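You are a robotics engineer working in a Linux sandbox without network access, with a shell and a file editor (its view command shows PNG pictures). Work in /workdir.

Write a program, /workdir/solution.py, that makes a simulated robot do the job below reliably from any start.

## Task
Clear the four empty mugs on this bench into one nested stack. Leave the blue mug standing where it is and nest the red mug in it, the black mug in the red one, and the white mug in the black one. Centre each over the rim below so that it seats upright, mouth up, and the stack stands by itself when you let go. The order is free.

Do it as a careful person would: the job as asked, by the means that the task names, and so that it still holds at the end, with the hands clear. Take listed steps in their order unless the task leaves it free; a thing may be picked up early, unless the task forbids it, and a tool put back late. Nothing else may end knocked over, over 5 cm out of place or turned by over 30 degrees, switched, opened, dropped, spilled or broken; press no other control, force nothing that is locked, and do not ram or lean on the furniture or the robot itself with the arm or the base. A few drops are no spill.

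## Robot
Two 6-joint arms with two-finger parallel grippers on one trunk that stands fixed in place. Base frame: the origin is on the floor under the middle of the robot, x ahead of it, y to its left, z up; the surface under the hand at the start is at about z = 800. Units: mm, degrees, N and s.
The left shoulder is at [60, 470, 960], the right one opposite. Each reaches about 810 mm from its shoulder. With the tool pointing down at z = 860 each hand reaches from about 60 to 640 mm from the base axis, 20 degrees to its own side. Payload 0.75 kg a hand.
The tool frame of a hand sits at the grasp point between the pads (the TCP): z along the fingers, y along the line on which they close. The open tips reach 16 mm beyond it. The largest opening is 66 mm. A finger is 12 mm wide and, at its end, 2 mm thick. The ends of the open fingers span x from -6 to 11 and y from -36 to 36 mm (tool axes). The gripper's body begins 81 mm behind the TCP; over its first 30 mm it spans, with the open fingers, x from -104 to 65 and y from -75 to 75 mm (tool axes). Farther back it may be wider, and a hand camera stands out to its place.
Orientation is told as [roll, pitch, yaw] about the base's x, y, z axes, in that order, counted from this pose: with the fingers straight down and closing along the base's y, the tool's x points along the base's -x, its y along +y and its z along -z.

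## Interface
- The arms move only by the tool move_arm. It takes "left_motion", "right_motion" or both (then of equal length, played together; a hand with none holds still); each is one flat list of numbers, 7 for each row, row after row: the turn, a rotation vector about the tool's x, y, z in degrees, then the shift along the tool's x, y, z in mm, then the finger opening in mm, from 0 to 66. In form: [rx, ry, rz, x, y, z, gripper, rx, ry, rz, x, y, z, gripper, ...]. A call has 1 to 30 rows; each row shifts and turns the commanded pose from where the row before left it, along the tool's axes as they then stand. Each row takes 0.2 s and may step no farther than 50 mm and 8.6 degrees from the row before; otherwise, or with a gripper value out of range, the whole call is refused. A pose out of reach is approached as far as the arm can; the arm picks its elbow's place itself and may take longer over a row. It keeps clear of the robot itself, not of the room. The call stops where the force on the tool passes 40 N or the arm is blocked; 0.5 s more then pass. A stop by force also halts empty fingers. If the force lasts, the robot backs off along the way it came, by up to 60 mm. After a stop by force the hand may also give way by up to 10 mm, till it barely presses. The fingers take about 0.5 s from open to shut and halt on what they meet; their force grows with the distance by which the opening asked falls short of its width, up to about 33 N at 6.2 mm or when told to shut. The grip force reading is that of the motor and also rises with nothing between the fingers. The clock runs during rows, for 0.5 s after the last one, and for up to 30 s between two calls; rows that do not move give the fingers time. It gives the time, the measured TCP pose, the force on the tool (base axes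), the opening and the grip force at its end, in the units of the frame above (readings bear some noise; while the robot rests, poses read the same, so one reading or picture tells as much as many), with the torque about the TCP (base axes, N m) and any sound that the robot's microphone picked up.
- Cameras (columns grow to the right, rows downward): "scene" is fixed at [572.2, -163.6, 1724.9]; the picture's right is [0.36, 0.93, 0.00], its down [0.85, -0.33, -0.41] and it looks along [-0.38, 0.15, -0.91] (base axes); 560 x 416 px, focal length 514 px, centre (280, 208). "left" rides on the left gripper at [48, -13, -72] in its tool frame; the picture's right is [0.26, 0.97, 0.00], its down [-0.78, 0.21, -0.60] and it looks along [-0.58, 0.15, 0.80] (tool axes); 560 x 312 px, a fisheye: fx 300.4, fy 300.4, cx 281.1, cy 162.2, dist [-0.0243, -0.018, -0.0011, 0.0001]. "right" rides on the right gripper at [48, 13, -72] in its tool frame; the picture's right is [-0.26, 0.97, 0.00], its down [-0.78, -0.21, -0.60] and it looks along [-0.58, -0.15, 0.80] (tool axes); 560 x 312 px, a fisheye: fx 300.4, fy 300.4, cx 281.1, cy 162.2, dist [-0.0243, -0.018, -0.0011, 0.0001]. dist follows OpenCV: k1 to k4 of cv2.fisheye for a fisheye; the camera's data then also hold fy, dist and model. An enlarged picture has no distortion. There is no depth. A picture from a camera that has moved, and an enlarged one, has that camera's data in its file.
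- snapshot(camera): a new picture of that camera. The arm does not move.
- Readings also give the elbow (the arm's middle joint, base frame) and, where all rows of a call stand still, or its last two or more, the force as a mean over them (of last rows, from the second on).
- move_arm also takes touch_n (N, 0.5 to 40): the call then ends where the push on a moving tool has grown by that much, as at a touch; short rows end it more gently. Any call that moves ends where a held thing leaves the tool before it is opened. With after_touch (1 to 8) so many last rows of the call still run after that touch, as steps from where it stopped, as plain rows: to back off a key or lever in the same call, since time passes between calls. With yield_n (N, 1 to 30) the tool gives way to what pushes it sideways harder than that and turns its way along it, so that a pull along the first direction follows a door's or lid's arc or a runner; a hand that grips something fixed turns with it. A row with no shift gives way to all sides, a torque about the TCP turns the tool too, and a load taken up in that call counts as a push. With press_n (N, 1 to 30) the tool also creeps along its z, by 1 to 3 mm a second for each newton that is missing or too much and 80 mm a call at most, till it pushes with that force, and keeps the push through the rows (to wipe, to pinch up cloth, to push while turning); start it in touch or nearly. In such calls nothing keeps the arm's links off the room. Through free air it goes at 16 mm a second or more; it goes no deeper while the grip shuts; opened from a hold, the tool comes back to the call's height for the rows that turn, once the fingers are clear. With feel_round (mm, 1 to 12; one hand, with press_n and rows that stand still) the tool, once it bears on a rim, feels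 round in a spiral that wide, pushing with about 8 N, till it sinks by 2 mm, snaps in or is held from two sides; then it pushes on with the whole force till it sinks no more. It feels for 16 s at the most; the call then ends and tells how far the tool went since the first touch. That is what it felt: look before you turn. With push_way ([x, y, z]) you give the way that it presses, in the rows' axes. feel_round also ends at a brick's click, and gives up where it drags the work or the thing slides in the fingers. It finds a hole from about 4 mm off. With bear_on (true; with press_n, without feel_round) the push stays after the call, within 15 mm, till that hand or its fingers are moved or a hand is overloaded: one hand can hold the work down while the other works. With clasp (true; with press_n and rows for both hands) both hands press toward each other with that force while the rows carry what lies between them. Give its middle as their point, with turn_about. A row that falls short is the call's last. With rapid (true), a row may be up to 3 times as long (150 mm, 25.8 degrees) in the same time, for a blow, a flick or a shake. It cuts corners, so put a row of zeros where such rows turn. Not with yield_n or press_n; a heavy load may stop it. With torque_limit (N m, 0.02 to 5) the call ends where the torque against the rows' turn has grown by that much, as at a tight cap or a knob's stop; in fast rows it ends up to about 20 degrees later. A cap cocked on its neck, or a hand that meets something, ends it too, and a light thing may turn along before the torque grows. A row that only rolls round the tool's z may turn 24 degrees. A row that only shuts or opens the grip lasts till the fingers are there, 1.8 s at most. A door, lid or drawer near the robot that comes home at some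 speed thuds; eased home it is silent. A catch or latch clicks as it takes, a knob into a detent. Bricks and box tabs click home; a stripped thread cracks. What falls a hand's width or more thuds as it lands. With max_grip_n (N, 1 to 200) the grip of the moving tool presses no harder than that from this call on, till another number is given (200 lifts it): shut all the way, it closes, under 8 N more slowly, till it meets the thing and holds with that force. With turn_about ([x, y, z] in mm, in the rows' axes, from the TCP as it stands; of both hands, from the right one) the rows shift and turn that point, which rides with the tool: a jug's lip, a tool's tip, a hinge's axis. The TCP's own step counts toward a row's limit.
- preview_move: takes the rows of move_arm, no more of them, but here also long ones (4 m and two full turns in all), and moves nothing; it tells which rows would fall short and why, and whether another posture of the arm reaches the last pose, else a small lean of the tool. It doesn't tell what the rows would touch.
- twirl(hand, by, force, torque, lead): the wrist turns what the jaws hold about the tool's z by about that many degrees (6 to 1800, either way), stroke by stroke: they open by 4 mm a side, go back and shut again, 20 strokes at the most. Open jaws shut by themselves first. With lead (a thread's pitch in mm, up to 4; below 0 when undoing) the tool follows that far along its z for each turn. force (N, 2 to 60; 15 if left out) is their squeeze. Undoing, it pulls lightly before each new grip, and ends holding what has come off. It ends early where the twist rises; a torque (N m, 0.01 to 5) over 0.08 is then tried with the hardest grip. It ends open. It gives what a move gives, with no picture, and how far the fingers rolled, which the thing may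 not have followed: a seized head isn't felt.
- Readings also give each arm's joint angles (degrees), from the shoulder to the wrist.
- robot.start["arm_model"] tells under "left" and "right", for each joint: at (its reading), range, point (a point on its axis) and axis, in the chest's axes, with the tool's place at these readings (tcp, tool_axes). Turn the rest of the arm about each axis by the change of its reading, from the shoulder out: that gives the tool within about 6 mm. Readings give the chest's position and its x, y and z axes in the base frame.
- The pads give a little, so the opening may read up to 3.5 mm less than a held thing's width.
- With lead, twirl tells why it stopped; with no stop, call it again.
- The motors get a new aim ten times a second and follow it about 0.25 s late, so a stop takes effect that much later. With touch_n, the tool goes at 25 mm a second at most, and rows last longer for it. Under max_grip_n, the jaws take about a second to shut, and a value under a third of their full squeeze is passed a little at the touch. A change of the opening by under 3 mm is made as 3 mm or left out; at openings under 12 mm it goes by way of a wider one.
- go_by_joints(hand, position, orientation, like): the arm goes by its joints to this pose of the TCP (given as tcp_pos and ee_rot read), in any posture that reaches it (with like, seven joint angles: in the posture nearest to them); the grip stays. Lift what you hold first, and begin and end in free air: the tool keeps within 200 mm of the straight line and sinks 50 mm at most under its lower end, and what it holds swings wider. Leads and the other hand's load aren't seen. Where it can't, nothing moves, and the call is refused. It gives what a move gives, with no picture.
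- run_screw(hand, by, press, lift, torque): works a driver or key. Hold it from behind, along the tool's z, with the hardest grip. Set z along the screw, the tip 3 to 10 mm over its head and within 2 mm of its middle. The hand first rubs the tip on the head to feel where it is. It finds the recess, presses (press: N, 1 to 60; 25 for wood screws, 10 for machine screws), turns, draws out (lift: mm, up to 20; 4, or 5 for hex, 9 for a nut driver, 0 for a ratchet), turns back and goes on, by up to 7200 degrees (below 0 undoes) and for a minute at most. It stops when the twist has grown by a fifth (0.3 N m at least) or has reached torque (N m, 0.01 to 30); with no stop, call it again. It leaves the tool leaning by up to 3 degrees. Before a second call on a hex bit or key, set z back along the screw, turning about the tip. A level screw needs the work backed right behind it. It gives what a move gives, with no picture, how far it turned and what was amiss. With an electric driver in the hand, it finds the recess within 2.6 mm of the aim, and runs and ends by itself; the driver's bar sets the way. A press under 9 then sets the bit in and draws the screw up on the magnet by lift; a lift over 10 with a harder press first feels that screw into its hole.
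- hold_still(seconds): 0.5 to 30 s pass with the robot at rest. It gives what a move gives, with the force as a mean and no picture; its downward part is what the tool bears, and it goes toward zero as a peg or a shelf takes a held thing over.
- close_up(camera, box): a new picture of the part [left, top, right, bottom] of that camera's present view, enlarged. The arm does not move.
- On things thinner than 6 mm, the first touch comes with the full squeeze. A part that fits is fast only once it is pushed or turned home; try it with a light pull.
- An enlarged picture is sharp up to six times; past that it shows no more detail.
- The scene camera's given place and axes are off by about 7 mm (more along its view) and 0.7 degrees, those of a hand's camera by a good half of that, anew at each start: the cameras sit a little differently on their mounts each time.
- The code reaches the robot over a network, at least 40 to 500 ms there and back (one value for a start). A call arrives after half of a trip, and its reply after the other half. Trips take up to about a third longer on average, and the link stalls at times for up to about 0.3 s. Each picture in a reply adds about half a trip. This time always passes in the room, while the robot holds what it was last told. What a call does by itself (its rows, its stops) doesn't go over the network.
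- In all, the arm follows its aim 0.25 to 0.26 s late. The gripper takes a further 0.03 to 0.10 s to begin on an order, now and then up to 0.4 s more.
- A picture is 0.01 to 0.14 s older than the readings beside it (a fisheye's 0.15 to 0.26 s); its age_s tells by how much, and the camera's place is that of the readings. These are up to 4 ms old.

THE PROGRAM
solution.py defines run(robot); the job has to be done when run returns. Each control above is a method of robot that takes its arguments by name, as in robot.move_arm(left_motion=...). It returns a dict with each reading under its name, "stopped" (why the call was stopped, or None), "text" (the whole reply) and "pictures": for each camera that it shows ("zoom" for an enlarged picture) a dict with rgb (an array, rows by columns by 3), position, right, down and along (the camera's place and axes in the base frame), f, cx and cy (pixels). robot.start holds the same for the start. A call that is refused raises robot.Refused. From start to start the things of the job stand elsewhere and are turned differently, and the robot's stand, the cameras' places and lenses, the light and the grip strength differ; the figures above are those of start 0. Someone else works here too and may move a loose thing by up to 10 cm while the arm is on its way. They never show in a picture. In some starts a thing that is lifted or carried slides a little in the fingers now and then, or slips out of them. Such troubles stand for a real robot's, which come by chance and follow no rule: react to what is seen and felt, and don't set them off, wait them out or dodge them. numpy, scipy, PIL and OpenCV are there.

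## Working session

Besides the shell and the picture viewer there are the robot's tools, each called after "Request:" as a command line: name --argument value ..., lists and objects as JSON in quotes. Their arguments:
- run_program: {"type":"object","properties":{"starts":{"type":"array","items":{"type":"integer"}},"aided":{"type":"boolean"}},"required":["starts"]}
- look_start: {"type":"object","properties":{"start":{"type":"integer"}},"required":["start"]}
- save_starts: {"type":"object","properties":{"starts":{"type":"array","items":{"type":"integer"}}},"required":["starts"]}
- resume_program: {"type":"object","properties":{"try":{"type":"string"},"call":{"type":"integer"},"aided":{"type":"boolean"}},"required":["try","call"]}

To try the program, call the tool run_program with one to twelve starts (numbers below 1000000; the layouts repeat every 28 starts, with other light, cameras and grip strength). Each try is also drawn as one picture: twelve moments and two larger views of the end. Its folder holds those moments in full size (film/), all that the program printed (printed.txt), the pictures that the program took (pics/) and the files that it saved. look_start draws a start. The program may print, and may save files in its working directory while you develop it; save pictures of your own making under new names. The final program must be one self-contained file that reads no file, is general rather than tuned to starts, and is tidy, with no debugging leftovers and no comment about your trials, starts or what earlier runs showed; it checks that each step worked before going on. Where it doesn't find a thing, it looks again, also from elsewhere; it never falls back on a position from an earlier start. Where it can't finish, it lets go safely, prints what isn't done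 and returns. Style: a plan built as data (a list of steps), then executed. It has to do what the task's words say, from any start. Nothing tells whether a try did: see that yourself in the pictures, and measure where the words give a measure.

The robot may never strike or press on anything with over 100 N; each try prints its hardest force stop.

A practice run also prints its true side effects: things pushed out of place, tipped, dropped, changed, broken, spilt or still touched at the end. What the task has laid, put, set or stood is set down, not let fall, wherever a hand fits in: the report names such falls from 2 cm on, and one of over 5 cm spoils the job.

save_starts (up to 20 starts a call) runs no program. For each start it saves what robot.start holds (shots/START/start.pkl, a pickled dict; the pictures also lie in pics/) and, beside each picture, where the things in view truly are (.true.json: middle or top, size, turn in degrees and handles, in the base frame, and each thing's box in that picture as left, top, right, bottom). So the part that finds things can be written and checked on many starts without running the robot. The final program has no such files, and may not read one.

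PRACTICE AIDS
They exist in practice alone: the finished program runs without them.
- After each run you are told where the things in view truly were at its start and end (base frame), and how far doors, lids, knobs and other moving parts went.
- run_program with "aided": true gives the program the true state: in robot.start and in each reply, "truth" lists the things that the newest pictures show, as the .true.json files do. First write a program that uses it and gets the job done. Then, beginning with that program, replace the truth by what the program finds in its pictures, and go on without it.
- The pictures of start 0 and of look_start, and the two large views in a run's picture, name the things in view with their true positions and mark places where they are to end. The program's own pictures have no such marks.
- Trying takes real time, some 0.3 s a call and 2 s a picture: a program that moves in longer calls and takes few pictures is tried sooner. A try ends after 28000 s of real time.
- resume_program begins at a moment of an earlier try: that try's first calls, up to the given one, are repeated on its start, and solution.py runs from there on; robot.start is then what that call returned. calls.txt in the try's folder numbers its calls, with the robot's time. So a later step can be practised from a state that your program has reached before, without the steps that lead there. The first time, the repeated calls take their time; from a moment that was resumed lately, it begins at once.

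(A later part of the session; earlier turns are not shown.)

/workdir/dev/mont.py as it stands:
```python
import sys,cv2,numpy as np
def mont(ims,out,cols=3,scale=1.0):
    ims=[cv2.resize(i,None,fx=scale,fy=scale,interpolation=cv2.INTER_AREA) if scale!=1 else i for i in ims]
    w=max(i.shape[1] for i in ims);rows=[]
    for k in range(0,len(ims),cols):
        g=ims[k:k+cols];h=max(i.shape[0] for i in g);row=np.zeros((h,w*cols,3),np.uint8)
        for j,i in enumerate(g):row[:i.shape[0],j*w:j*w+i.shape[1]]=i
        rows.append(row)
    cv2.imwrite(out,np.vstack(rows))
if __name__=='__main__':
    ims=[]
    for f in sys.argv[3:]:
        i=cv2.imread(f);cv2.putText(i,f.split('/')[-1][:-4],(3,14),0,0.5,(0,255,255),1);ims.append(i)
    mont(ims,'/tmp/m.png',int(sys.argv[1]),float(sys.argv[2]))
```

```bash
cd /workdir; cat runs/022_start2/dbg.txt | cut -c1-220
```

```text
  7   8.1 survey blue [358   6 895] h16 t0 red [343 194 895] h328 t0 black [519 -14 895] h90 t0 white [ 430 -228  895] h26 t0  T:(342 213 894 t0) (360 24 894 t0) (523 5 894 t0) (435 -208 894 t0)
  7   8.1 choose left 15.0 1 30.0 -30.0 goal [358.    6.2 985.5] cost6.2
 10  20.9 approach seen0.82 skew [ 1.2 -0.9] centre [344.4 217.3 897.7] move [ 1.2 23.7  2.5] 
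 13  23.2 approach seen0.78 skew [ 1.4 -0.5] centre [344.8 217.3 897.8] move [ 1.9 -0.2  0. ] 
 14  25.8 poised 1.3440539154813758 tcp [330.7 251.3 924.9] w42.0 F[ 0. -2.  7.]
 15  27.7 down 0.351385306060605 tcp [330.7 252.  885.6] w42.0 F[-1.  0.  6.]
 16  29.6 shut tcp [330.7 251.8 884.7] w3.8 F[ 2. -1.  8.]
 17  31.3 lifted tcp [329.8 251.3 914.3] w3.6 F[  1.  -1. -14.]
 18  36.9 carried err [ 0.5  0.4 -3.8] tcp [ 351.8   82.7 1014.7] w3.5 F[-8. 14. -6.]
 24  46.8 watch seen0.61 0.64 [353.1  35.9 894.6] [353.1  36.1 894.4] [ 0.4 -3.1] [ 0.6 -3.2]
 26  50.4 seat off [  4.6 -27.6  46. ] tilt [-4.  1.] seen0.67 tcp [ 380.4   34.7 1017.1] w3.5 F[-13.  20. -10.]  T:(362 1 1022 t5)
 27  50.4 seat off [  5.  -29.   46.3] tilt [-4.2  1.5] seen0.78 tcp [ 380.4   34.7 1017.1] w3.5 F[-13.  20. -10.] 
 29  54.6 seat off [-1.8  2.8 19.8] tilt [ 0.3 -0.6] seen0.71 tcp [381.1  62.8 991.8] w3.5 F[ 15. -21.   0.]  T:(360 31 996 t2)
 31  56.2 seat off [-1.1  0.8 14.7] tilt [ 0.2 -0.1] seen0.70 tcp [382.1  62.  986.6] w3.5 F[ 2. -5.  4.]  T:(361 29 991 t1)
 33  57.9 seat off [ 0.6 -1.5  9.8] tilt [-0.   0.3] seen0.69 tcp [383.6  60.  981.6] w3.5 F[ 4. -4.  5.]  T:(362 27 986 t1) (361 25 895 t1)
 35  59.3 seat off [-0.5 -3.7  9.4] tilt [0.1 0.8] seen0.69 tcp [382.9  58.9 980.6] w3.5 F[ 2. -3.  3.]  T:(361 26 986 t1) (360 24 895 t0)
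 37  61.0 seat off [-0.9 -0.  10.3] tilt [0.3 0.2] seen0.70 tcp [382.5  61.9 981.7] w3.5 F[-8. 10. -7.]  T:(361 29 987 t1) (360 26 895 t2)
 39  63.0 seat off [-0.3 -4.6  9.3] tilt [0.3 1.7] seen0.70 tcp [382.5  59.6 979.7] w3.5 F[  8. -12.  17.]  T:(361 26 986 t1) (360 25 894 t0)
 41  64.7 seat off [ 1.8  3.1 10.6] tilt [-0.3 -1.2] seen0.69 tcp [383.4  62.9 983.1] w3.5 F[-10.  15.  -5.]  T:(363 31 987 t2) (361 27 895 t3)
 43  66.4 seat off [-0.6  1.8 10.7] tilt [-0.1 -0.3] seen0.69 tcp [381.   63.  982.5] w3.5 F[ 12. -19.   4.]  T:(361 31 987 t2) (360 27 896 t2)
 45  67.9 seat off [-0.1 -1.  10. ] tilt [-0.3  0.4] seen0.69 tcp [381.8  61.3 981.6] w3.5 F[-2.  0.  5.]  T:(361 28 986 t1) (360 26 895 t1)
 47  69.8 seat off [ 0.1 -4.4  9.4] tilt [0.  1.6] seen0.70 tcp [382.2  60.  979.9] w3.5 F[  6. -11.  18.]  T:(362 26 986 t1) (360 25 894 t0)
 49  71.5 seat off [-0.5 -0.4  9.9] tilt [0.7 0.5] seen0.70 tcp [382.4  61.8 981. ] w3.6 F[-10.  12.  -1.]  T:(362 29 986 t1) (360 26 895 t1)
 51  73.3 seat off [-0.1 -4.   9.2] tilt [0.4 1.7] seen0.70 tcp [382.7  60.1 979.6] w3.8 F[  8. -11.  20.]  T:(362 26 986 t1) (360 25 894 t0)
 53  75.0 seat off [-0.2 -0.7 10. ] tilt [0.5 0.4] seen0.69 tcp [382.3  61.3 981. ] w3.8 F[-10.  13.  -2.]  T:(362 29 986 t1) (360 26 895 t1)
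 55  76.9 seat off [-0.1 -4.5  9.4] tilt [0.6 3.4] seen0.70 tcp [383.   61.5 978.4] w4.4 F[  8. -13.  20.]  T:(362 27 987 t2) (361 25 895 t0)
 57  78.5 seat off [-0.6 -2.4  9.7] tilt [0.6 1.4] seen0.72 tcp [382.   60.6 979.9] w4.7 F[-9. 13. -0.]  T:(361 28 986 t0) (360 26 895 t1)
 59  80.2 seat off [-0.6  1.4 10.4] tilt [ 0.2 -0.6] seen0.73 tcp [381.5  61.3 981.4] w4.7 F[-8. 11.  0.]  T:(361 30 986 t2) (360 27 895 t2)
 61  81.6 seat off [-0.8  2.1 10.7] tilt [-0.3  0. ] seen0.73 tcp [380.8  62.9 981.6] w4.7 F[ 11. -20.   9.]  T:(360 31 987 t2) (360 28 896 t2)
 63  83.3 seat off [ 0.9 -0.4  9.8] tilt [-0.6 -0.9] seen0.72 tcp [381.8  59.3 981.2] w4.4 F[-11.  12.   3.]  T:(362 28 986 t2) (361 26 895 t1)
 65  84.8 seat off [ 0.6  0.3 10. ] tilt [-0.4 -0.4] seen0.69 tcp [382.   60.7 981.1] w4.3 F[ 10. -19.  11.]  T:(362 29 986 t2) (361 27 895 t1)
 67  86.7 seat off [ 0.6 -3.   9.4] tilt [-0.3  1.4] seen0.69 tcp [382.6  60.  979.5] w4.4 F[  5. -14.  22.]  T:(361 27 986 t1) (361 26 894 t0)
 69  88.3 seat off [ 0.4 -2.2  9.8] tilt [0.  1.7] seen0.71 tcp [382.9  61.1 979.4] w4.8 F[-8. 10.  3.]  T:(362 28 986 t1) (361 27 895 t1)
 71  90.0 seat off [-0.7  0.5  9.9] tilt [ 0.3 -0.3] seen0.72 tcp [382.   61.  980.7] w4.8 F[-9. 12.  0.]  T:(361 30 986 t2) (360 27 895 t1)
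 73  91.8 seat off [ 0.4 -1.8  9.7] tilt [-0.6  0.7] seen0.72 tcp [381.6  60.3 980.2] w4.8 F[ 10. -18.  14.]  T:(361 28 986 t1) (360 27 895 t0)
 75  93.3 seat off [ 0.6 -0.2  9.8] tilt [-0.1  0.6] seen0.73 tcp [382.7  61.2 980.4] w4.8 F[-9. 11.  3.]  T:(362 29 986 t1) (361 27 895 t1)
 76  95.1 SETBACK the red mug does not go into its seat tcp [383.   60.1 979.4] w5.0 F[  8. -14.  28.]
 79 109.3 carried err [ -5.7   9.3 -19. ] tcp [325.1 260.9 896.9] w3.5 F[ 11. -12.  -6.]
 80 110.6 step 13.018562825121194 tcp [331.4 253.  891.5] w3.5 F[ 6. -3. 11.]
 81 111.7 step 7.6185628251212165 tcp [332.5 251.9 890.9] w3.5 F[ 0.  4. 16.]
 89 120.5 rest [359.5  61.4 839. ] 90.0 88.0 0.8482493758201599 
 90 120.5 rest [352.2 196.9 847.5] 0.0 0.0 0.7736163139343262 
 90 120.5 survey red [352 198 895] h334 t0 black [519 -14 895] h90 t0 white [ 430 -228  895] h26 t0 blue [361 109 839] h23 t90  T:(352 217 894 t0) (360 81 878 t89)
 90 120.5 SETBACK the blue mug is out of reach 
 95 120.5 rest [359.5  61.4 839. ] 90.0 88.0 0.8472036123275757 
 96 120.5 rest [352.2 196.9 847.5] 0.0 0.0 0.7734777331352234 
 96 120.5 survey red [352 198 895] h334 t0 black [519 -14 895] h90 t0 white [ 430 -228  895] h26 t0 blue [361 109 839] h23 t90 
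 96 120.5 SETBACK the blue mug is out of reach 
101 120.5 rest [359.5  61.4 839. ] 90.0 88.0 0.8485724925994873 
102 120.5 rest [351.3 196.3 847.5] 0.0 0.0 0.7697770595550537 
102 120.5 survey red [352 198 895] h334 t0 black [519 -14 895] h90 t0 white [ 430 -228  895] h26 t0 blue [361 109 839] h23 t90 
102 120.5 SETBACK the blue mug is out of reach 
```

View /workdir/runs/022_start2/film.png

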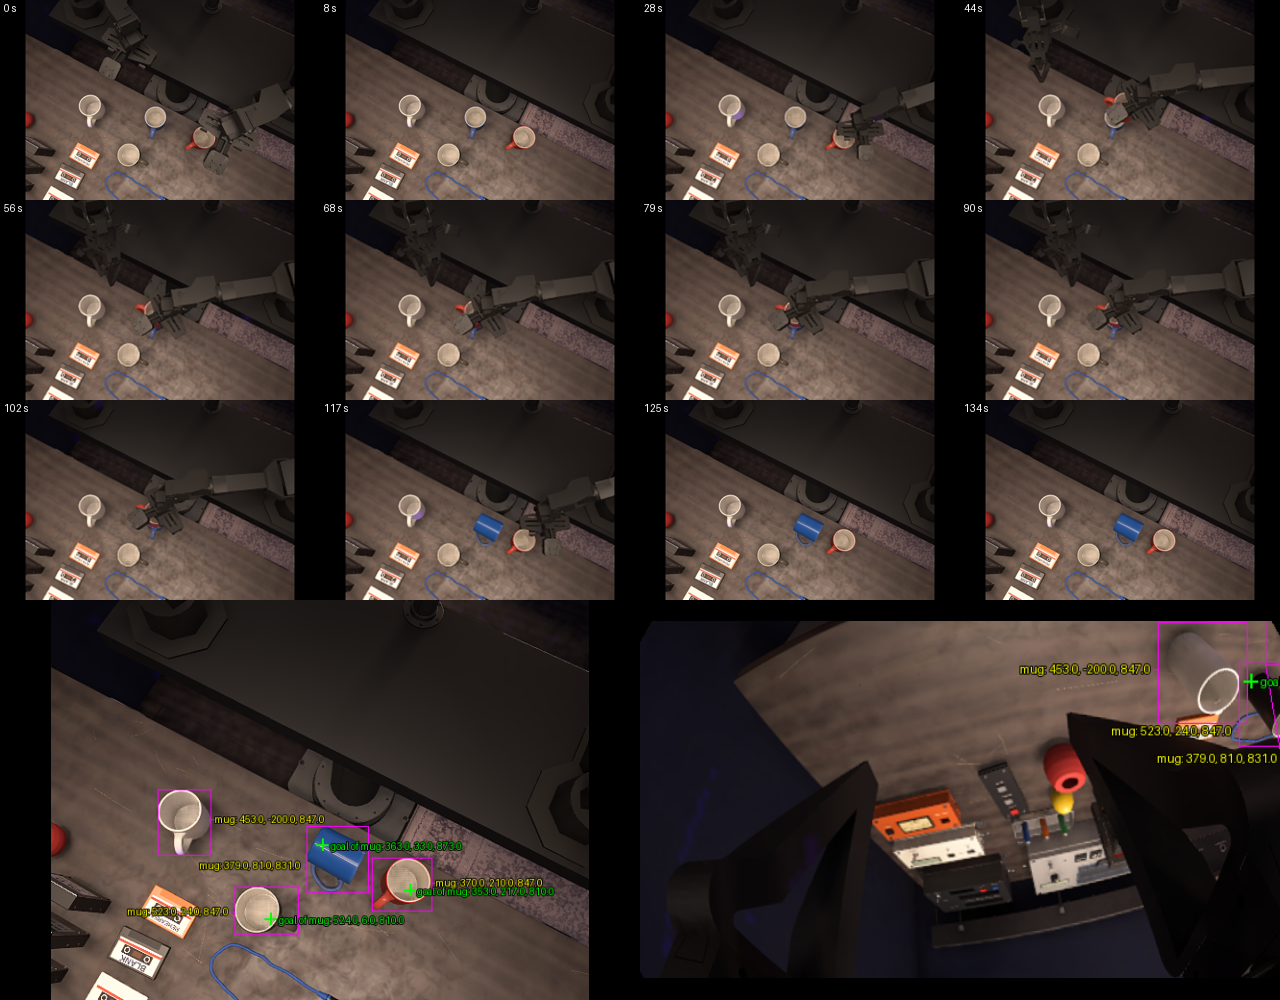

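```bash
cd /workdir; cat dev/vt.py dev/pics.py; python dev/pics.py 560 022_start2:22 022_start2:23 022_start2:24 022_start2:35; sed -n 18,30p runs/022_start2/calls.txt | cut -c1-200
```

```text
import sys,pickle,time,glob,json
sys.path.insert(0,'/workdir/dev')
exec(''.join(open(f).read() for f in sorted(glob.glob('/workdir/parts/*.py'))))
from mont import mont
np.set_printoptions(precision=2,suppress=True,linewidth=200)
def draw(view,rims,white=None,im=None,col=(0,255,0)):
    if im is None: im=np.ascontiguousarray(view.rgb[:,:,::-1].astype(np.uint8))
    for i,r in enumerate(rims):
        if r is None: continue
        p=view.project(sharp_edges(view,r.centre,r.axis,spokes(r.axis,48),bool(white and white[i]))[0])
        for x,y in p:
            if abs(x)<5000 and abs(y)<5000: cv2.circle(im,(int(x*16),int(y*16)),14,col,-1,cv2.LINE_AA,4)
    return im
def truth_rims(things):
    out=[]
    for t in things:
        if t['name']=='mug':
            out.append((np.array(t['centre'])-19*level(t['yaw'])+[0,0,47.6],t['yaw'],t['tilt']))
    return out
def load(run):
    log=pickle.load(open(run+'/log.pkl','rb'))
    for n,k,r in log:
        if r:
            for p in r.get('pictures',{}).values():
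                if 'jpg' in p: p['rgb']=cv2.imdecode(p.pop('jpg'),1)
    return log
def call(log,n):
    return [e for e in log[1:] if not e[0].startswith('note')][n-1]
def vw(log,n):
    p=call(log,n)[2]['pictures'];return View(next(iter(p.values())))
# usage: pics.py size run:n run:n ... : montage of the picture taken at (or last before) call n
exec(open('/workdir/dev/vt.py').read())
S=int(sys.argv[1]);ims=[];logs={}
for a in sys.argv[2:]:
    run,n=a.split(':');n=int(n)
    if run not in logs: logs[run]=load('/workdir/runs/'+run)
    while not call(logs[run],n)[2].get('pictures'): n-=1
    im=np.ascontiguousarray(next(iter(call(logs[run],n)[2]['pictures'].values()))['rgb'][:,:,::-1]);k=S/max(im.shape[:2])
    im=cv2.resize(im,None,fx=k,fy=k,interpolation=cv2.INTER_AREA);c=np.zeros((S,S,3),np.uint8);c[:im.shape[0],:im.shape[1]]=im[:S,:S]
    c=(255*(c/255.)**.75).astype(np.uint8);cv2.putText(c,'%s #%d'%(run,n),(3,14),0,.45,(0,255,0));ims.append(c)
W=min(len(ims),1400//S)
while len(ims)%W: ims.append(ims[0]*0)
cv2.imwrite('/tmp/m.png',np.vstack([np.hstack(ims[i:i+W]) for i in range(0,len(ims),W)]))
18 36.9 s move_arm
19 43.9 s move_arm
20 45.6 s move_arm
21 46.8 s hold_still
22 47.0 s snapshot
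23 47.3 s close_up
24 47.9 s close_up
25 50.4 s move_arm
26 50.6 s close_up
27 51.7 s close_up
28 54.6 s move_arm
29 54.8 s close_up
30 56.2 s move_arm
```

View /tmp/m.png

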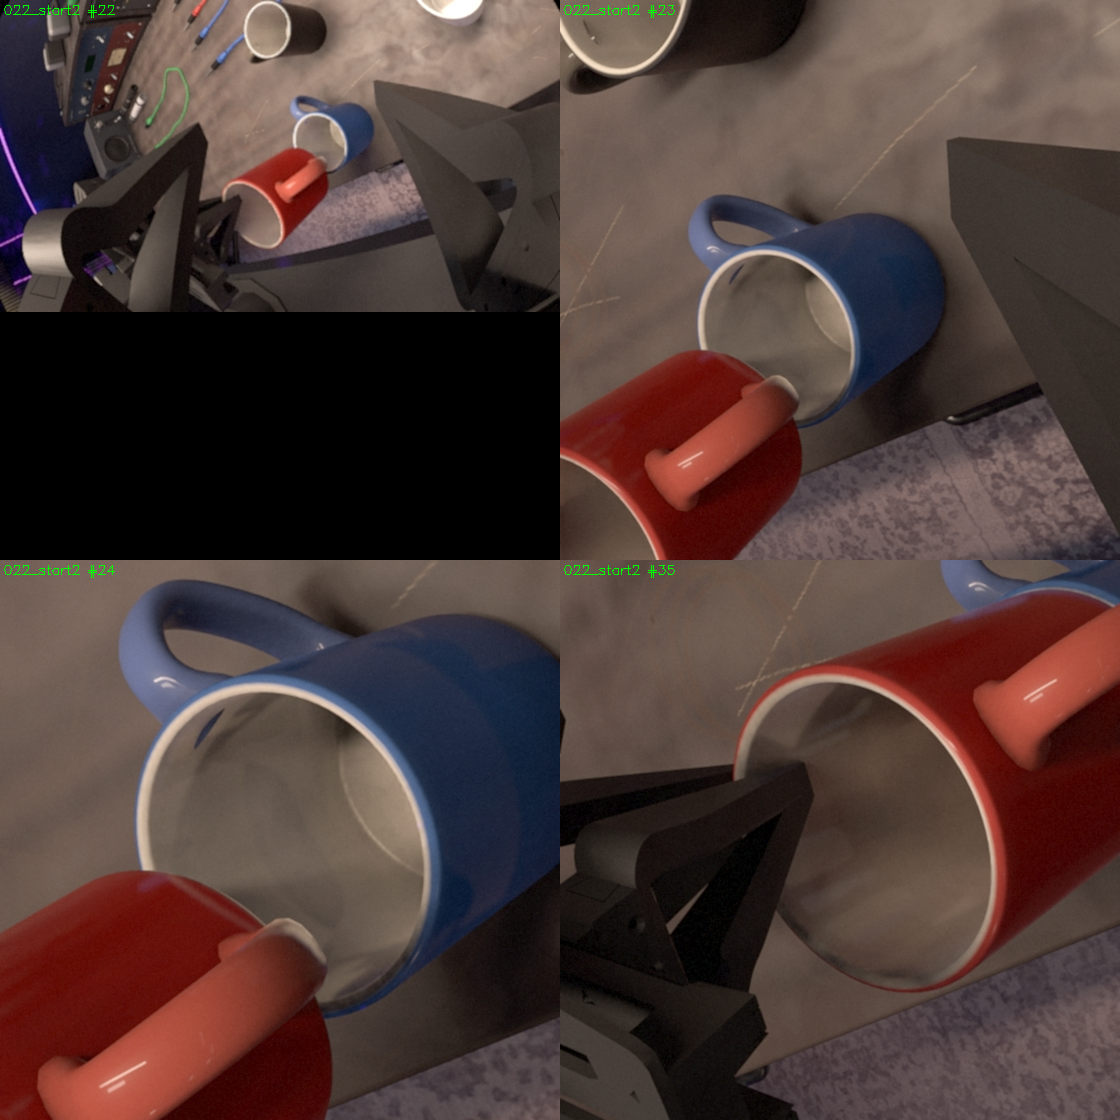

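```bash
cd /workdir; cat runs/022_start20/dbg.txt | cut -c1-200 | head -90
```

```text
  7   8.3 survey red [375  95 895] h346 t0 black [ 482 -115  895] h88 t0 blue [311 -77 895] h174 t0 white [ 388 -258  895] h148 t0  T:(365 96 894 t0) (304 -73 894 t0) (474 -111 894 t0) (381 -253 894 t
  7   8.3 choose left 35.0 1 20.0 -50.0 goal [310.6 -77.  985.5] cost6.7
 10  25.8 approach seen0.93 skew [-0.3 -2.6] centre [369.8  95.7 898.4] move [-3.6  2.1 -0.5] 
 13  28.0 approach seen0.91 skew [-0.2 -2.7] centre [369.7  95.7 898.4] move [-0.8 -1.2  1.5] 
 14  31.0 poised 1.8233560789600314 tcp [365.1 131.6 925.1] w42.0 F[-1. -1.  5.]
 15  32.9 down 0.7906083928184943 tcp [362.7 131.9 887.9] w42.0 F[ 2. -3.  6.]
 16  34.8 shut tcp [362.2 132.2 887.3] w6.0 F[-2.  4.  7.]
 17  36.5 lifted tcp [360.6 132.8 912.7] w5.6 F[  1.  -0. -13.]
 18  42.5 carried err [ 0.8 -0.8 -4.9] tcp [ 320.3   -9.7 1015.1] w5.6 F[-6. 11. -2.]
 24  52.2 watch seen0.74 0.76 [304.3 -81.2 889.9] [304.4 -81.3 889.9] [0.1 1.1] [0.1 1.1]
 26  56.0 seat off [  7.8 -12.1  47.1] tilt [-0.2  4.3] seen0.78 tcp [ 342.   -57.  1017.7] w5.6 F[-7. 16. -5.]  T:(312 -81 1032 t4)
 27  56.0 seat off [  8.  -12.9  47.1] tilt [-0.2  4.5] seen0.80 tcp [ 342.   -57.  1017.7] w5.6 F[-7. 16. -5.]  T:(312 -82 1032 t4)
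 29  59.7 seat off [ 0.4 -1.9 26.1] tilt [-0.2  0.4] seen0.81 tcp [334.5 -51.6 999. ] w5.6 F[ 0. -0.  1.]  T:(304 -74 1010 t1)
 31  62.0 seat off [ 0.5 -0.7  6.2] tilt [-0. -0.] seen0.81 tcp [334.8 -51.1 979.2] w5.6 F[ 2. -2.  5.]  T:(304 -73 990 t1)
 33  63.7 seat off [ 0.6 -1.3  1.7] tilt [0.  0.2] seen0.81 tcp [334.3 -50.8 974.3] w5.6 F[ 1. -5.  8.]  T:(304 -73 986 t1) (304 -73 895 t0)
 34  65.9 opened 0 tcp [334.9 -50.8 973.3] w15.6 F[ 1. -6.  5.]
 35  65.9 seat off [ 0.5 -0.8  1.5] tilt [-0.1  0.2] seen0.82 tcp [334.9 -50.8 973.3] w15.6 F[ 1. -6.  5.]  T:(304 -73 894 t0)
 38  70.5 seat off [ 0.3 -1.1  1.7] tilt [-0.   0.3] seen0.98 tcp [ 336.2  -50.8 1045.1] w29.6 F[-0.  2. -8.] 
 46  84.0 rest [312.3 -76.9 847.5] 0.0 0.0 0.5545176267623901 
 47  84.0 rest [307.7  49.6 860. ] 43.0 156.0 0.15042884647846222 
 47  84.0 survey red [311 -77 986] h286 t0 black [ 482 -115  895] h88 t0 white [ 388 -258  895] h148 t0 
 47  84.0 choose right 15.0 -1 10.0 30.0 goal [ 310.6  -77.2 1076. ] cost6.4
 50  93.9 approach seen0.83 skew [-1.4  0.2] centre [ 474.4 -110.1  896.1] move [-7.9  1.9  0.8] 
 53  96.1 approach seen0.81 skew [-1.4  0.2] centre [ 474.3 -109.7  896. ] move [0.4 1.4 4.1] 
 55  99.9 poised 1.932541320003114 tcp [ 486.4 -147.4  922.2] w42.0 F[-13. -12.  -3.]
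 58 104.1 down 1.2632251121103992 tcp [ 486.6 -146.4  884.4] w42.0 F[2. 1. 4.]
 59 106.0 shut tcp [ 485.5 -146.1  884.2] w4.6 F[-6. -7.  2.]
 60 107.7 lifted tcp [ 485.3 -146.6  911.2] w4.4 F[  1.   1. -12.]
 61 113.5 carried err [-2.8 -6.6  2.4] tcp [ 301.2 -160.  1111.4] w4.4 F[10. 14.  6.]
 67 123.6 watch seen1.00 1.00 [311.  -60.1 976.3] [311.1 -60.  976.3] [ 0.7 51.4] [ 0.7 51.4]
 69 127.3 SETBACK the black mug is not to be seen over the stack tcp [ 333.9 -100.3 1104.6] w4.4 F[-11. -15. -13.]
 72 143.3 carried err [3.3 0.3 0.5] tcp [ 488.5 -145.7  916.2] w4.4 F[3. 2. 4.]
 73 144.4 step 32.54586753902811 tcp [ 485.2 -146.9  909.7] w4.4 F[2. 2. 4.]
 74 145.5 step 26.04586753902811 tcp [ 484.  -146.2  902.4] w4.4 F[3. 2. 3.]
 75 146.6 step 18.74586753902804 tcp [ 485.  -146.1  896. ] w4.4 F[1. 2. 3.]
 76 147.8 step 12.345867539028063 tcp [ 485.3 -146.5  889.7] w4.4 F[1. 2. 3.]
 77 148.9 step 6.045867539028109 tcp [ 485.6 -146.4  884.6] w4.4 F[ 3. -0.  8.]
 78 150.0 step 0.945867539028086 tcp [ 486.5 -145.9  884.1] w4.4 F[-6. -7.  8.]
 85 159.2 survey red [311 -77 986] h286 t0 black [ 486 -115  895] h84 t0 white [ 388 -258  895] h148 t0  T:(477 -111 894 t0)
 85 159.2 choose right 25.0 -1 20.0 30.0 goal [ 310.6  -77.2 1076. ] cost6.5
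 88 169.5 approach seen0.81 skew [-1.3  0.3] centre [ 476.9 -109.3  896.2] move [-8.1  6.9 11.5] 
 91 171.8 approach seen0.95 skew [-1.5  0.3] centre [ 476.5 -109.5  896. ] move [ -2.2  -2.9 -14.9] 
 94 174.0 approach seen0.83 skew [-1.4  0.3] centre [ 476.8 -109.   896.3] move [0.9 0.6 0.9] 
 96 178.2 poised 1.216103189953192 tcp [ 494.7 -141.5  923.3] w42.0 F[-9. -8.  0.]
100 183.5 down 2.7682147872070253 tcp [ 491.4 -141.3  883.8] w42.0 F[12.  9. -4.]
101 185.2 shut tcp [ 490.4 -141.4  883.5] w6.4 F[ 7.  5. -0.]
102 187.1 lifted tcp [ 488.9 -141.7  908.5] w6.2 F[  0.   0. -13.]
103 193.1 carried err [ 0.5 -3.8  4.8] tcp [ 304.3 -156.7 1113.8] w6.2 F[10. 13.  6.]
109 203.3 watch seen1.00 1.00 [310.7 -63.3 978.3] [310.7 -63.2 978.5] [ 0. -3.] [ 0. -3.]
111 207.1 seat off [ 1.5 -0.2 41.1] tilt [-0.3  0.4] seen0.80 tcp [ 332.4 -104.3 1105.4] w6.2 F[ -7. -13. -13.]  T:(309 -75 1117 t1)
112 207.1 seat off [ 1.8  0.7 41.4] tilt [-0.4  0. ] seen0.78 tcp [ 332.4 -104.3 1105.4] w6.2 F[ -7. -13. -13.]  T:(309 -74 1117 t1)
114 211.6 seat off [-0.2 -0.5  3.6] tilt [0.5 0.1] seen0.76 tcp [ 330.  -105.  1067.4] w6.2 F[ 9. 16.  2.]  T:(306 -75 1079 t2)
116 213.1 seat off [-0.2 -0.3  2.8] tilt [ 0.5 -0. ] seen0.75 tcp [ 330.  -105.  1066.6] w6.2 F[ 9. 16.  3.]  T:(306 -75 1078 t2)
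117 215.0 opened 0 tcp [ 329.7 -105.7 1068.4] w16.4 F[ 4.  5. -3.]
118 215.0 seat off [-0.5 -0.6  1.7] tilt [0.3 0.9] seen0.77 tcp [ 329.7 -105.7 1068.4] w16.4 F[ 4.  5. -3.]  T:(306 -75 1077 t2)
121 219.7 seat off [-0.3  0.   1.5] tilt [0.2 0.6] seen0.97 tcp [ 329.2 -105.2 1135.6] w30.4 F[ -8. -13. -10.] 
128 232.9 rest [268.3 -71.2 847.5] 0.0 0.0 0.4783468246459961 
129 232.9 rest [514.9 -60.3 839. ] 90.0 90.0 0.24284443259239197 
129 232.9 survey black [ 312  -77 1076] h96 t0 white [ 388 -258  895] h148 t0 
129 232.9 choose right 35.0 -1 100.0 50.0 goal [ 312.3  -76.9 1166.5] cost7.2
132 243.5 approach seen0.82 skew [0.1 0.5] centre [ 377.9 -255.8  893.5] move [-7.1  1.  -0.7] 
135 245.7 approach seen0.84 skew [0.  0.6] centre [ 378.  -255.5  893.5] move [-2.1  1.5  0.7] 
136 248.7 poised 0.7904630153522693 tcp [ 412.6 -242.1  921.1] w42.0 F[ 2. -0.  6.]
138 251.8 down 1.6434298661252544 tcp [ 411.7 -243.6  881.7] w42.0 F[ 6.  3. -7.]
139 253.5 shut tcp [ 411.8 -243.8  882.4] w7.2 F[14.  4. -0.]
140 255.4 lifted tcp [ 413.8 -244.7  916.9] w7.2 F[  1.   0. -12.]
141 261.9 carried err [-0.  -2.1 -2.1] tcp [ 314.3 -143.5 1198.9] w7.2 F[ -6. -11. -12.]
147 272.4 watch seen1.00 0.99 [ 314.8  -73.9 1069.8] [ 314.8  -73.9 1069.9] [-1.  -0.6] [-1.  -0.6]
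149 276.3 seat off [ 2.2  0.7 44.6] tilt [-1.2  0. ] seen0.83 tcp [ 343.6  -94.6 1200.8] w7.2 F[ -9. -13. -16.]  T:(311 -75 1211 t1)
150 276.3 seat off [ 2.2  0.9 44.8] tilt [-1.2 -0. ] seen0.82 tcp [ 343.6  -94.6 1200.8] w7.2 F[ -9. -13. -16.]  T:(311 -75 1212 t1)
152 280.7 seat off [ 2.  -0.4 16.9] tilt [ 0.  -0.4] seen0.82 tcp [ 343.8  -96.6 1172.1] w7.2 F[10. 16.  7.]  T:(311 -77 1184 t2)
154 282.6 seat off [1.6 0.2 8.2] tilt [-0.2  0. ] seen0.82 tcp [ 342.7  -95.  1164. ] w7.2 F[12. 14.  8.]  T:(310 -76 1175 t2)
156 284.1 seat off [ 0.7 -0.1  7.8] tilt [-0.2 -0. ] seen0.83 tcp [ 342.2  -95.8 1163.6] w7.2 F[12. 14.  8.]  T:(309 -76 1175 t2)
158 285.9 seat off [0.7 0.6 2.1] tilt [-0.4 -0.4] seen0.82 tcp [ 341.6  -95.5 1157.8] w7.2 F[11. 13.  7.]  T:(304 -73 986 t2) (306 -76 1077 t2) (309 -76 1169 t2)
159 288.1 opened 0 tcp [ 341.4  -96.2 1159.3] w16.4 F[6. 9. 3.]
160 288.1 seat off [0.8 0.7 1.9] tilt [-0.6  0.8] seen0.83 tcp [ 341.4  -96.2 1159.3] w16.4 F[6. 9. 3.]  T:(306 -75 1077 t2) (309 -75 1168 t1)
163 292.9 seat off [0.7 1.  2. ] tilt [-0.6  0.8] seen0.99 tcp [ 340.9  -99.5 1219.7] w30.4 F[-10. -13. -14.] 
168 306.4 ring scene white [ 305.7  -76.9 1051.7] 0.57
169 306.4 rest [201.1 -62.8 860. ] 43.0 147.0 0.5133178234100342 
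170 306.4 rest [ 326.5 -292.1  860. ] 43.0 167.0 0.17887268960475922 
174 317.9 ring left white [ 301.3 -236.3 1009.3] 0.25
177 321.8 ring left white [ 920.4 -512.1  861.1] 0.23
178 321.8 ring left white [ 415.6 -177.6 1007.2] 0.89
184 338.9 ring left red [ 435.   116.9 1159.7] 0.15
185 338.9 ring left white [ 666.   103.3 1103. ] 0.64
191 354.8 ring right white [ 572.7 -169.9 1081.3] 0.38
196 363.9 ring right white [ 674.5 -496.8  981. ] 0.17
197 369.4 survey  
197 369.4 SETBACK the blue and the red and the black and the white mug cannot be found 
199 369.4 ring scene black [ 315.1  -77.9 1077.8] 0.56
```

View /workdir/runs/022_start20/film.png

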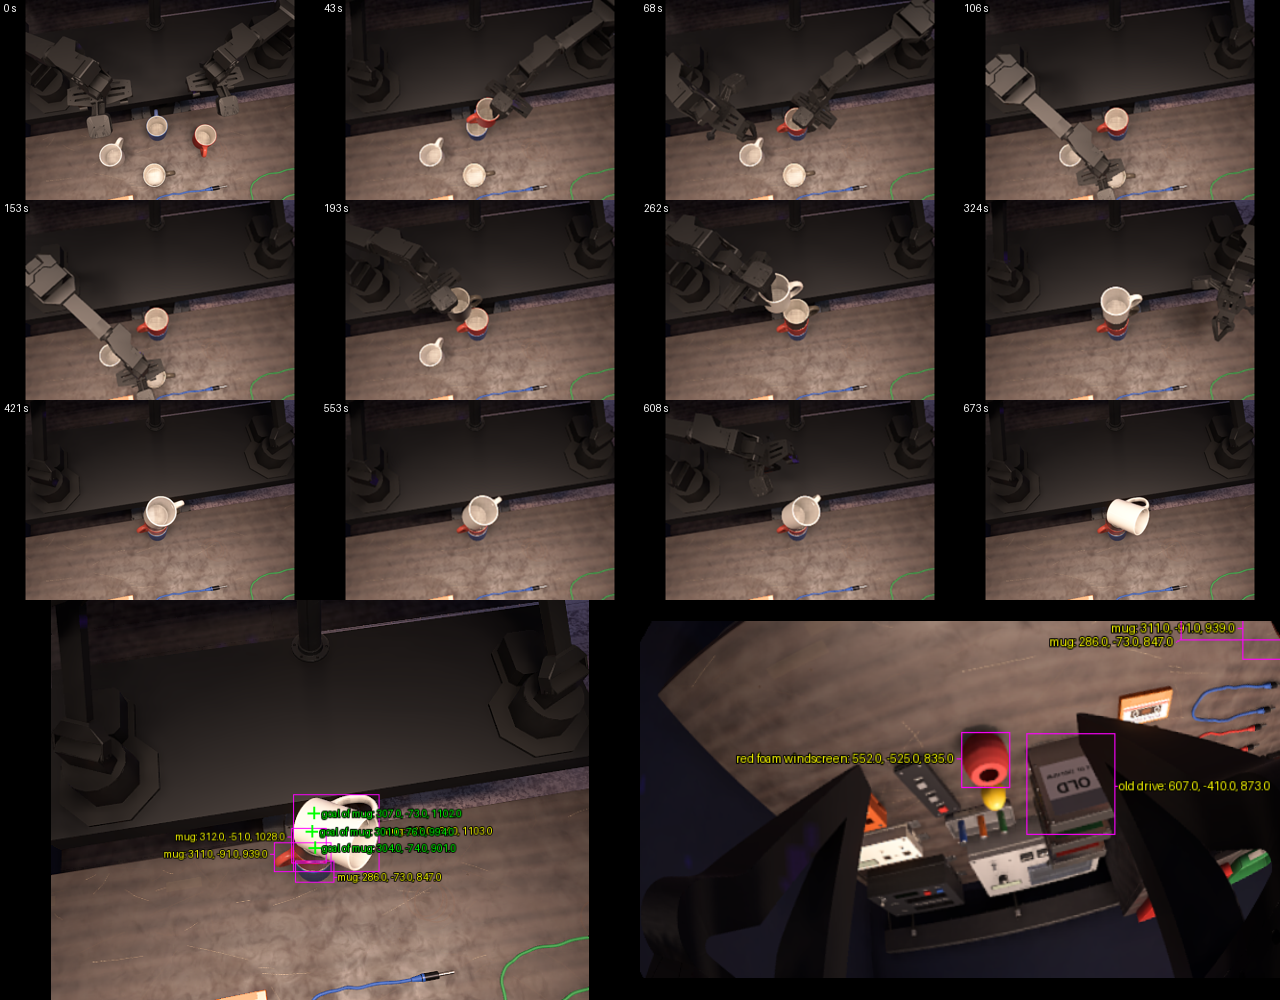

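```bash
cd /workdir; python dev/pics.py 460 022_start20:167 022_start20:168 022_start20:66; grep -v "approach\|poised\|step\|rest" runs/022_start22/dbg.txt | cut -c1-190 | head -100
```

```text
  4   8.6 ring scene white [ 431.5 -306.5  915.5] 0.87
  7   8.6 survey white [ 432 -318  895] h226 t0 red [305 167 895] h42 t0 black [ 417 -105  895] h56 t0 blue [288 -61 895] h236 t0  T:(321 184 894 t0) (305 -40 894 t0) (431 -85 894 t0) (446 -
  7   8.6 choose left 25.0 1 -140.0 -40.0 goal [288.5 -61.4 985.5] cost6.5
 17  37.4 down 1.589495425583656 tcp [343.3 159.7 885.3] w42.1 F[ 3. -2.  6.]
 18  39.0 shut tcp [343.3 159.9 884.3] w6.0 F[-4.  4.  4.]
 19  40.8 lifted tcp [343.2 161.5 910.1] w6.0 F[ -0.  -0. -13.]
 20  47.8 carried err [-0.8 -0.7 -4.9] tcp [ 293.4   13.4 1013.6] w6.0 F[-5. 18. -8.]
 26  56.9 watch seen0.83 0.81 [289.3 -44.  896. ] [289.3 -44.1 896.1] [ -0.3 -55. ] [ -0.3 -55. ]
 28  60.4 SETBACK the red mug is not to be seen over the stack tcp [ 316.4  -35.9 1017.1] w6.0 F[ -9.  22. -10.]
 31  77.7 carried err [-0.1 -1.4  1.2] tcp [343.5 158.1 918.6] w6.0 F[ 1. -1.  1.]
 44  96.9 ring scene white [ 431.5 -306.4  915.8] 0.87
 46  96.9 survey red [309 167 895] h48 t0 white [ 432 -318  895] h226 t0 black [ 417 -105  895] h56 t0 blue [288 -61 895] h236 t0  T:(325 183 894 t0)
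 46  96.9 choose left 35.0 1 -130.0 -50.0 goal [288.4 -61.4 985.5] cost6.7
 57 126.5 down 1.5959523048932704 tcp [348.7 161.5 889.2] w41.9 F[2. 0. 5.]
 58 128.4 shut tcp [348.3 161.2 888.1] w6.7 F[ 4. -1.  7.]
 59 130.1 lifted tcp [348.8 162.1 918.8] w6.7 F[ -1.   0. -12.]
 60 136.6 carried err [-1.6  1.7 -4.1] tcp [ 296.9    9.  1015.9] w6.2 F[-5. 17. -8.]
 66 146.3 watch seen0.89 0.86 [294.6 -39.2 902.9] [294.6 -39.5 903.4] [ 0.1 -0.9] [ 0.2 -0.8]
 68 150.0 seat off [-10.3 -38.7  45.6] tilt [-5.5  5.3] seen0.76 tcp [ 322.3  -42.5 1019. ] w6.2 F[-8. 18. -8.]  T:(290 -76 1030 t8)
 69 150.0 seat off [-10.  -39.2  45.9] tilt [-5.6  5.4] seen0.83 tcp [ 322.3  -42.5 1019. ] w6.2 F[-8. 18. -8.]  T:(290 -77 1030 t8)
 71 155.1 seat off [-1.4  3.9 18.3] tilt [ 0.3 -0.4] seen0.78 tcp [339.2  -9.3 992.8] w6.2 F[-7. 11. -5.]  T:(305 -39 1005 t0)
 73 156.8 seat off [ 0.8 -1.2 12.9] tilt [-0.2  0.1] seen0.79 tcp [340.6 -14.4 987.9] w6.2 F[-5. 11. -3.]  T:(306 -44 1000 t1)
 75 158.5 seat off [ 1.9 -2.5  7. ] tilt [-0.2  0.7] seen0.78 tcp [341.7 -14.4 981.3] w6.2 F[-1.  2.  0.]  T:(307 -45 994 t1)
 77 160.2 seat off [-1.7  2.6 15.8] tilt [ 0.5 -0.4] seen0.78 tcp [339.  -10.8 990.4] w6.2 F[  1.  -2. -11.]  T:(304 -41 1003 t1)
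 79 161.7 seat off [ 0.4 -2.9 16.8] tilt [-0.2  0.5] seen0.80 tcp [340.1 -14.9 991.4] w6.2 F[-0.  1.  2.]  T:(306 -46 1004 t1)
 81 163.5 seat off [-0.8 -0.5 12.1] tilt [0.  0.1] seen0.79 tcp [339.1 -13.1 986.6] w6.2 F[ 1. -3.  2.]  T:(305 -43 999 t1)
 83 165.2 seat off [ 0.2 -0.8 10.4] tilt [-0.1  0.3] seen0.78 tcp [340.  -13.  984.9] w6.2 F[-0. -2.  4.]  T:(306 -44 998 t1)
 85 167.1 seat off [ 1.5  0.  -0.3] tilt [-0.1  0.5] seen0.78 tcp [341.1 -12.3 974.6] w6.2 F[ 1. -2.  6.]  T:(307 -43 987 t1) (305 -40 895 t1)
 86 169.2 opened 0 tcp [341.4 -11.9 973.7] w16.1 F[-8. 14. -2.]
 87 169.2 seat off [ 3.  -0.1 -1.3] tilt [-6.   4.3] seen0.76 tcp [341.4 -11.9 973.7] w16.1 F[-8. 14. -2.]  T:(304 -40 983 t8) (305 -40 894 t0)
 90 172.8 seat off [  8.  -16.4  13.7] tilt [-2.2 10.3] seen0.82 tcp [341.7 -11.8 982.3] w4.6 F[  0.  -1. -12.]  T:(312 -52 998 t11) (303 -44 894 t0)
 92 175.3 seat off [-0.5 -0.5 18. ] tilt [ 0.7 -0.4] seen0.81 tcp [337.3 -10.4 993.7] w4.6 F[-10.  22.  -9.]  T:(306 -45 1005 t1)
 94 177.2 seat off [ 0.  -1.1 10.9] tilt [-0.2  0. ] seen0.81 tcp [336.7 -10.2 986.3] w4.6 F[ 13. -24.   1.]  T:(306 -44 998 t1)
 96 179.1 seat off [ 1.  -1.2  2.4] tilt [-0.3  0.4] seen0.79 tcp [337.4  -9.7 977.7] w4.6 F[ 11. -24.   2.]  T:(307 -44 989 t1)
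 97 182.0 opened 0 tcp [336.1 -10.6 977.9] w15.6 F[-4.  5. -3.]
 98 182.0 seat off [ 1.6 -1.3 -0.8] tilt [-6.7 -1.1] seen0.78 tcp [336.1 -10.6 977.9] w15.6 F[-4.  5. -3.]  T:(301 -45 984 t7) (303 -44 895 t0)
101 185.9 seat off [ 3.8 -0.1 13. ] tilt [-5.4  0.5] seen0.79 tcp [335.4 -10.1 990.9] w3.7 F[  1.  -3. -11.]  T:(306 -43 999 t6) (302 -44 894 t0)
103 187.8 seat off [ 3.3  1.2 11.8] tilt [-0.1  0.1] seen0.78 tcp [341.7 -10.1 988. ] w3.7 F[-12.  20. -10.]  T:(309 -42 999 t1)
105 189.3 seat off [-1.6 -1.8 11.9] tilt [0.1 0.2] seen0.79 tcp [336.8 -12.5 988.1] w3.7 F[-6. 10. -7.]  T:(304 -45 999 t1)
107 190.9 seat off [-0.8  1.   5.9] tilt [ 0.2 -0.2] seen0.79 tcp [337.7 -10.4 982.3] w3.7 F[ 2. -6.  3.]  T:(305 -42 993 t0)
109 192.7 seat off [ 0.  -0.3  3.2] tilt [0.1 0.1] seen0.77 tcp [338.5 -11.1 979.4] w3.7 F[ 0. -1.  3.]  T:(306 -43 990 t1)
110 195.2 opened 0 tcp [337.8 -10.9 978.8] w15.9 F[-2.  2. -1.]
111 195.2 seat off [-0.5  0.9  0.2] tilt [-2.9 -3. ] seen0.78 tcp [337.8 -10.9 978.8] w15.9 F[-2.  2. -1.]  T:(303 -44 987 t4) (302 -43 895 t0)
114 199.1 seat off [ 0.6  1.1 12. ] tilt [-0.3 -0.5] seen0.80 tcp [338.7 -10.6 988.8] w3.7 F[-11.  22. -10.]  T:(306 -42 999 t1) (302 -43 894 t0)
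116 200.9 seat off [ 1.3 -2.   9.7] tilt [-0.4  0.2] seen0.78 tcp [338.9 -12.2 985.8] w3.7 F[ 13. -24.   2.]  T:(307 -45 997 t1)
118 202.5 seat off [-0.7 -0.1  5.8] tilt [0.3 0.1] seen0.78 tcp [338.1 -10.5 982.1] w3.7 F[ 13. -25.   1.]  T:(305 -42 993 t1)
120 204.2 seat off [0.7 0.2 1.9] tilt [-0.5 -0. ] seen0.77 tcp [338.4 -10.8 978.8] w3.7 F[  6. -10.  10.]  T:(306 -43 989 t1) (302 -43 895 t0)
121 206.3 opened 0 tcp [337.  -11.7 978.3] w15.9 F[ 3. -7.  5.]
122 206.3 seat off [ 0.7  0.6 -0.2] tilt [-4.7 -3.2] seen0.78 tcp [337.  -11.7 978.3] w15.9 F[ 3. -7.  5.]  T:(303 -45 986 t6)
125 211.3 seat off [ 0.8  0.8 -1.2] tilt [-7.3 -4.9] seen0.97 tcp [ 336.9  -12.2 1040.2] w29.9 F[-11.  22. -10.]  T:(301 -47 984 t9) (302 -43 894 t0)
125 211.3 SETBACK the red mug leans tcp [ 336.9  -12.2 1040.2] w29.9 F[-11.  22. -10.]
133 228.7 ring scene white [ 431.5 -306.5  915.4] 0.87
136 228.7 survey red [278 -70 986] h156 t8 white [ 432 -318  895] h226 t0 black [ 417 -105  895] h56 t0 
136 228.7 choose right 15.0 -1 80.0 40.0 goal [300.  80. 895.] cost2.8
144 246.0 down 1.960557574103489 tcp [331.9 -49.6 982.1] w42.1 F[1. 2. 7.]
145 247.7 shut tcp [331.8 -49.6 980.6] w5.5 F[0. 0. 5.]
146 249.4 lifted tcp [ 335.9  -47.3 1012.1] w5.3 F[  2.  -1. -13.]
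147 254.3 carried err [-2.7 -1.8 -6.5] tcp [325.1  52.8 908.5] w5.3 F[-1. -4.  1.]
157 269.2 ring scene white [ 431.5 -306.5  915.5] 0.88
162 269.2 survey white [ 432 -318  895] h226 t0 red [289  67 895] h104 t0 black [ 417 -105  895] h56 t0 blue [284 -61 895] h238 t0  T:(305 85 894 t0) (301 -39 894 t0)
162 269.2 choose left 25.0 1 -100.0 -40.0 goal [284.4 -60.6 985.5] cost6.3
175 295.0 down 1.4519671986760985 tcp [340.5  80.4 882. ] w41.9 F[-11.  10.  -1.]
176 296.7 shut tcp [341.2  80.8 882.2] w5.3 F[-9.  8.  1.]
178 299.7 lifted tcp [342.6  81.3 914.5] w5.3 F[  0.  -1. -12.]
179 303.5 SETBACK the left arm was stopped (stopped in row 6 (left hand): the held thing left the tool; the commanded pose is now the measured one) tcp [ 282.1   68.5 1004.8] w0.0 F[ 2. -5. 
185 312.8 ring scene white [ 431.5 -306.5  915.5] 0.87
188 312.8 survey red [297  44 895] h110 t0 white [ 432 -318  895] h226 t0 black [ 417 -105  895] h56 t0 blue [284 -61 895] h238 t0  T:(314 62 894 t0)
188 312.8 choose left 35.0 1 -100.0 -50.0 goal [284.4 -60.6 985.5] cost6.9
200 348.2 down 1.3902568240273208 tcp [348.3  55.3 884.7] w42.1 F[-7.  6.  4.]
201 350.0 shut tcp [349.   55.5 884.2] w7.4 F[-4.  3.  4.]
202 351.7 lifted tcp [348.8  58.4 908.9] w7.1 F[ -0.  -1. -12.]
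203 357.8 carried err [ 2.  -1.  -1.2] tcp [ 296.7    7.2 1018.8] w6.7 F[-5. 15. -8.]
209 367.4 watch seen0.90 0.85 [290.2 -38.3 903.2] [290.2 -38.4 903.3] [ 0.2 -0.9] [ 0.2 -0.9]
211 371.0 seat off [-14.8 -39.6  45.8] tilt [-5.2  6. ] seen0.77 tcp [ 314.6  -42.2 1018.1] w6.7 F[-8. 18. -9.]  T:(282 -76 1030 t9)
212 371.0 seat off [-14.9 -40.   46. ] tilt [-5.3  6.2] seen0.83 tcp [ 314.6  -42.2 1018.1] w6.7 F[-8. 18. -9.] 
214 375.9 seat off [ 1.9  0.5 25. ] tilt [-0.3  0.2] seen0.80 tcp [337.6 -11.3 998.5] w6.7 F[-8. 14. -6.]  T:(304 -41 1011 t1)
216 378.2 seat off [-0.9  0.7  6.4] tilt [0.6 0.1] seen0.78 tcp [336.  -11.2 979.9] w6.4 F[ 1. -2.  4.]  T:(302 -41 993 t1)
218 379.7 seat off [0.1 1.1 5.6] tilt [ 0.1 -0.1] seen0.79 tcp [336.4 -11.2 979.4] w6.4 F[-4. 12. -4.]  T:(302 -41 992 t0)
220 381.3 seat off [-0.6 -0.2  1.5] tilt [-0.2 -0.3] seen0.81 tcp [335.5 -12.7 975.5] w6.4 F[ 2. -2.  4.]  T:(301 -42 988 t1) (301 -39 895 t0)
221 383.6 opened 0 tcp [335.3 -12.7 975.1] w16.6 F[-1.  1. -1.]
222 383.6 seat off [ 0.5  1.5 -0.9] tilt [-1.7  0.6] seen0.80 tcp [335.3 -12.7 975.1] w16.6 F[-1.  1. -1.]  T:(301 -40 985 t2) (301 -39 894 t0)
225 388.2 seat off [ 0.4  1.7 -1.1] tilt [-1.6  0.6] seen1.00 tcp [ 334.6  -16.7 1046.5] w29.4 F[-0.  0. -9.] 
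230 401.6 ring scene white [ 431.5 -306.4  915.6] 0.87
234 401.6 survey white [ 432 -318  895] h226 t0 red [283 -59 986] h164 t1 black [ 417 -105  895] h56 t0 
234 401.6 choose right 15.0 -1 50.0 30.0 goal [ 281.6  -58.4 1076. ] cost6.3
245 423.4 down 2.0367836196193223 tcp [ 461.5 -103.9  887.7] w42.1 F[3. 2. 6.]
246 425.3 shut tcp [ 461.7 -104.4  886.8] w3.9 F[ 7.  5. 10.]
247 427.0 lifted tcp [ 461.8 -106.1  914. ] w3.9 F[  3.   2. -11.]
248 433.6 carried err [-1.1 -1.9 -0.1] tcp [ 277.4 -138.6 1108.9] w3.9 F[ -6. -13. -13.]
254 443.8 watch seen0.83 0.82 [303.8 -18.8 975.7] [303.8 -18.8 975.6] [-2.1 -1. ] [-2.2 -1. ]
256 447.7 seat off [ -9.9 -16.6  38.7] tilt [-0.5 -0.4] seen0.76 tcp [ 304.4  -86.9 1106. ] w3.9 F[ -9. -17. -15.]  T:(286 -54 1114 t2)
257 447.7 seat off [ -9.8 -15.6  39.5] tilt [-0.5 -0.7] seen0.76 tcp [ 304.4  -86.9 1106. ] w3.9 F[ -9. -17. -15.] 
259 451.6 seat off [ 0.2 -0.5 25.4] tilt [0.2 0.5] seen0.76 tcp [ 315.3  -70.1 1092.5] w3.9 F[-10. -17. -14.]  T:(297 -37 1099 t2)
261 453.9 seat off [-0.4 -1.1 10.8] tilt [-0.  -0.3] seen0.77 tcp [ 314.3  -72.4 1077.9] w3.9 F[11. 21.  6.]  T:(296 -39 1085 t2)
263 455.9 seat off [-0.3  1.5  2.8] tilt [ 0.1 -0.7] seen0.78 tcp [ 314.9  -70.2 1069.5] w3.9 F[ 6. 11. 16.]  T:(301 -39 895 t0) (297 -37 1077 t1)
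264 458.0 opened 0 tcp [ 315.   -70.7 1068.4] w15.9 F[2. 4. 6.]
265 458.0 seat off [-0.8  0.9  2.7] tilt [ 0.  -0.9] seen0.74 tcp [ 315.   -70.7 1068.4] w15.9 F[2. 4. 6.]  T:(301 -39 894 t0) (296 -38 1077 t1)
268 462.6 seat off [-0.4  1.8  2.9] tilt [-0.2 -1.3] seen0.98 tcp [ 315.3  -72.  1129.9] w29.9 F[-11. -18. -14.] 
274 475.8 ring scene white [ 431.5 -306.4  915.7] 0.87
276 475.8 survey black [ 282  -57 1076] h132 t1 white [ 432 -318  895] h226 t0 
```

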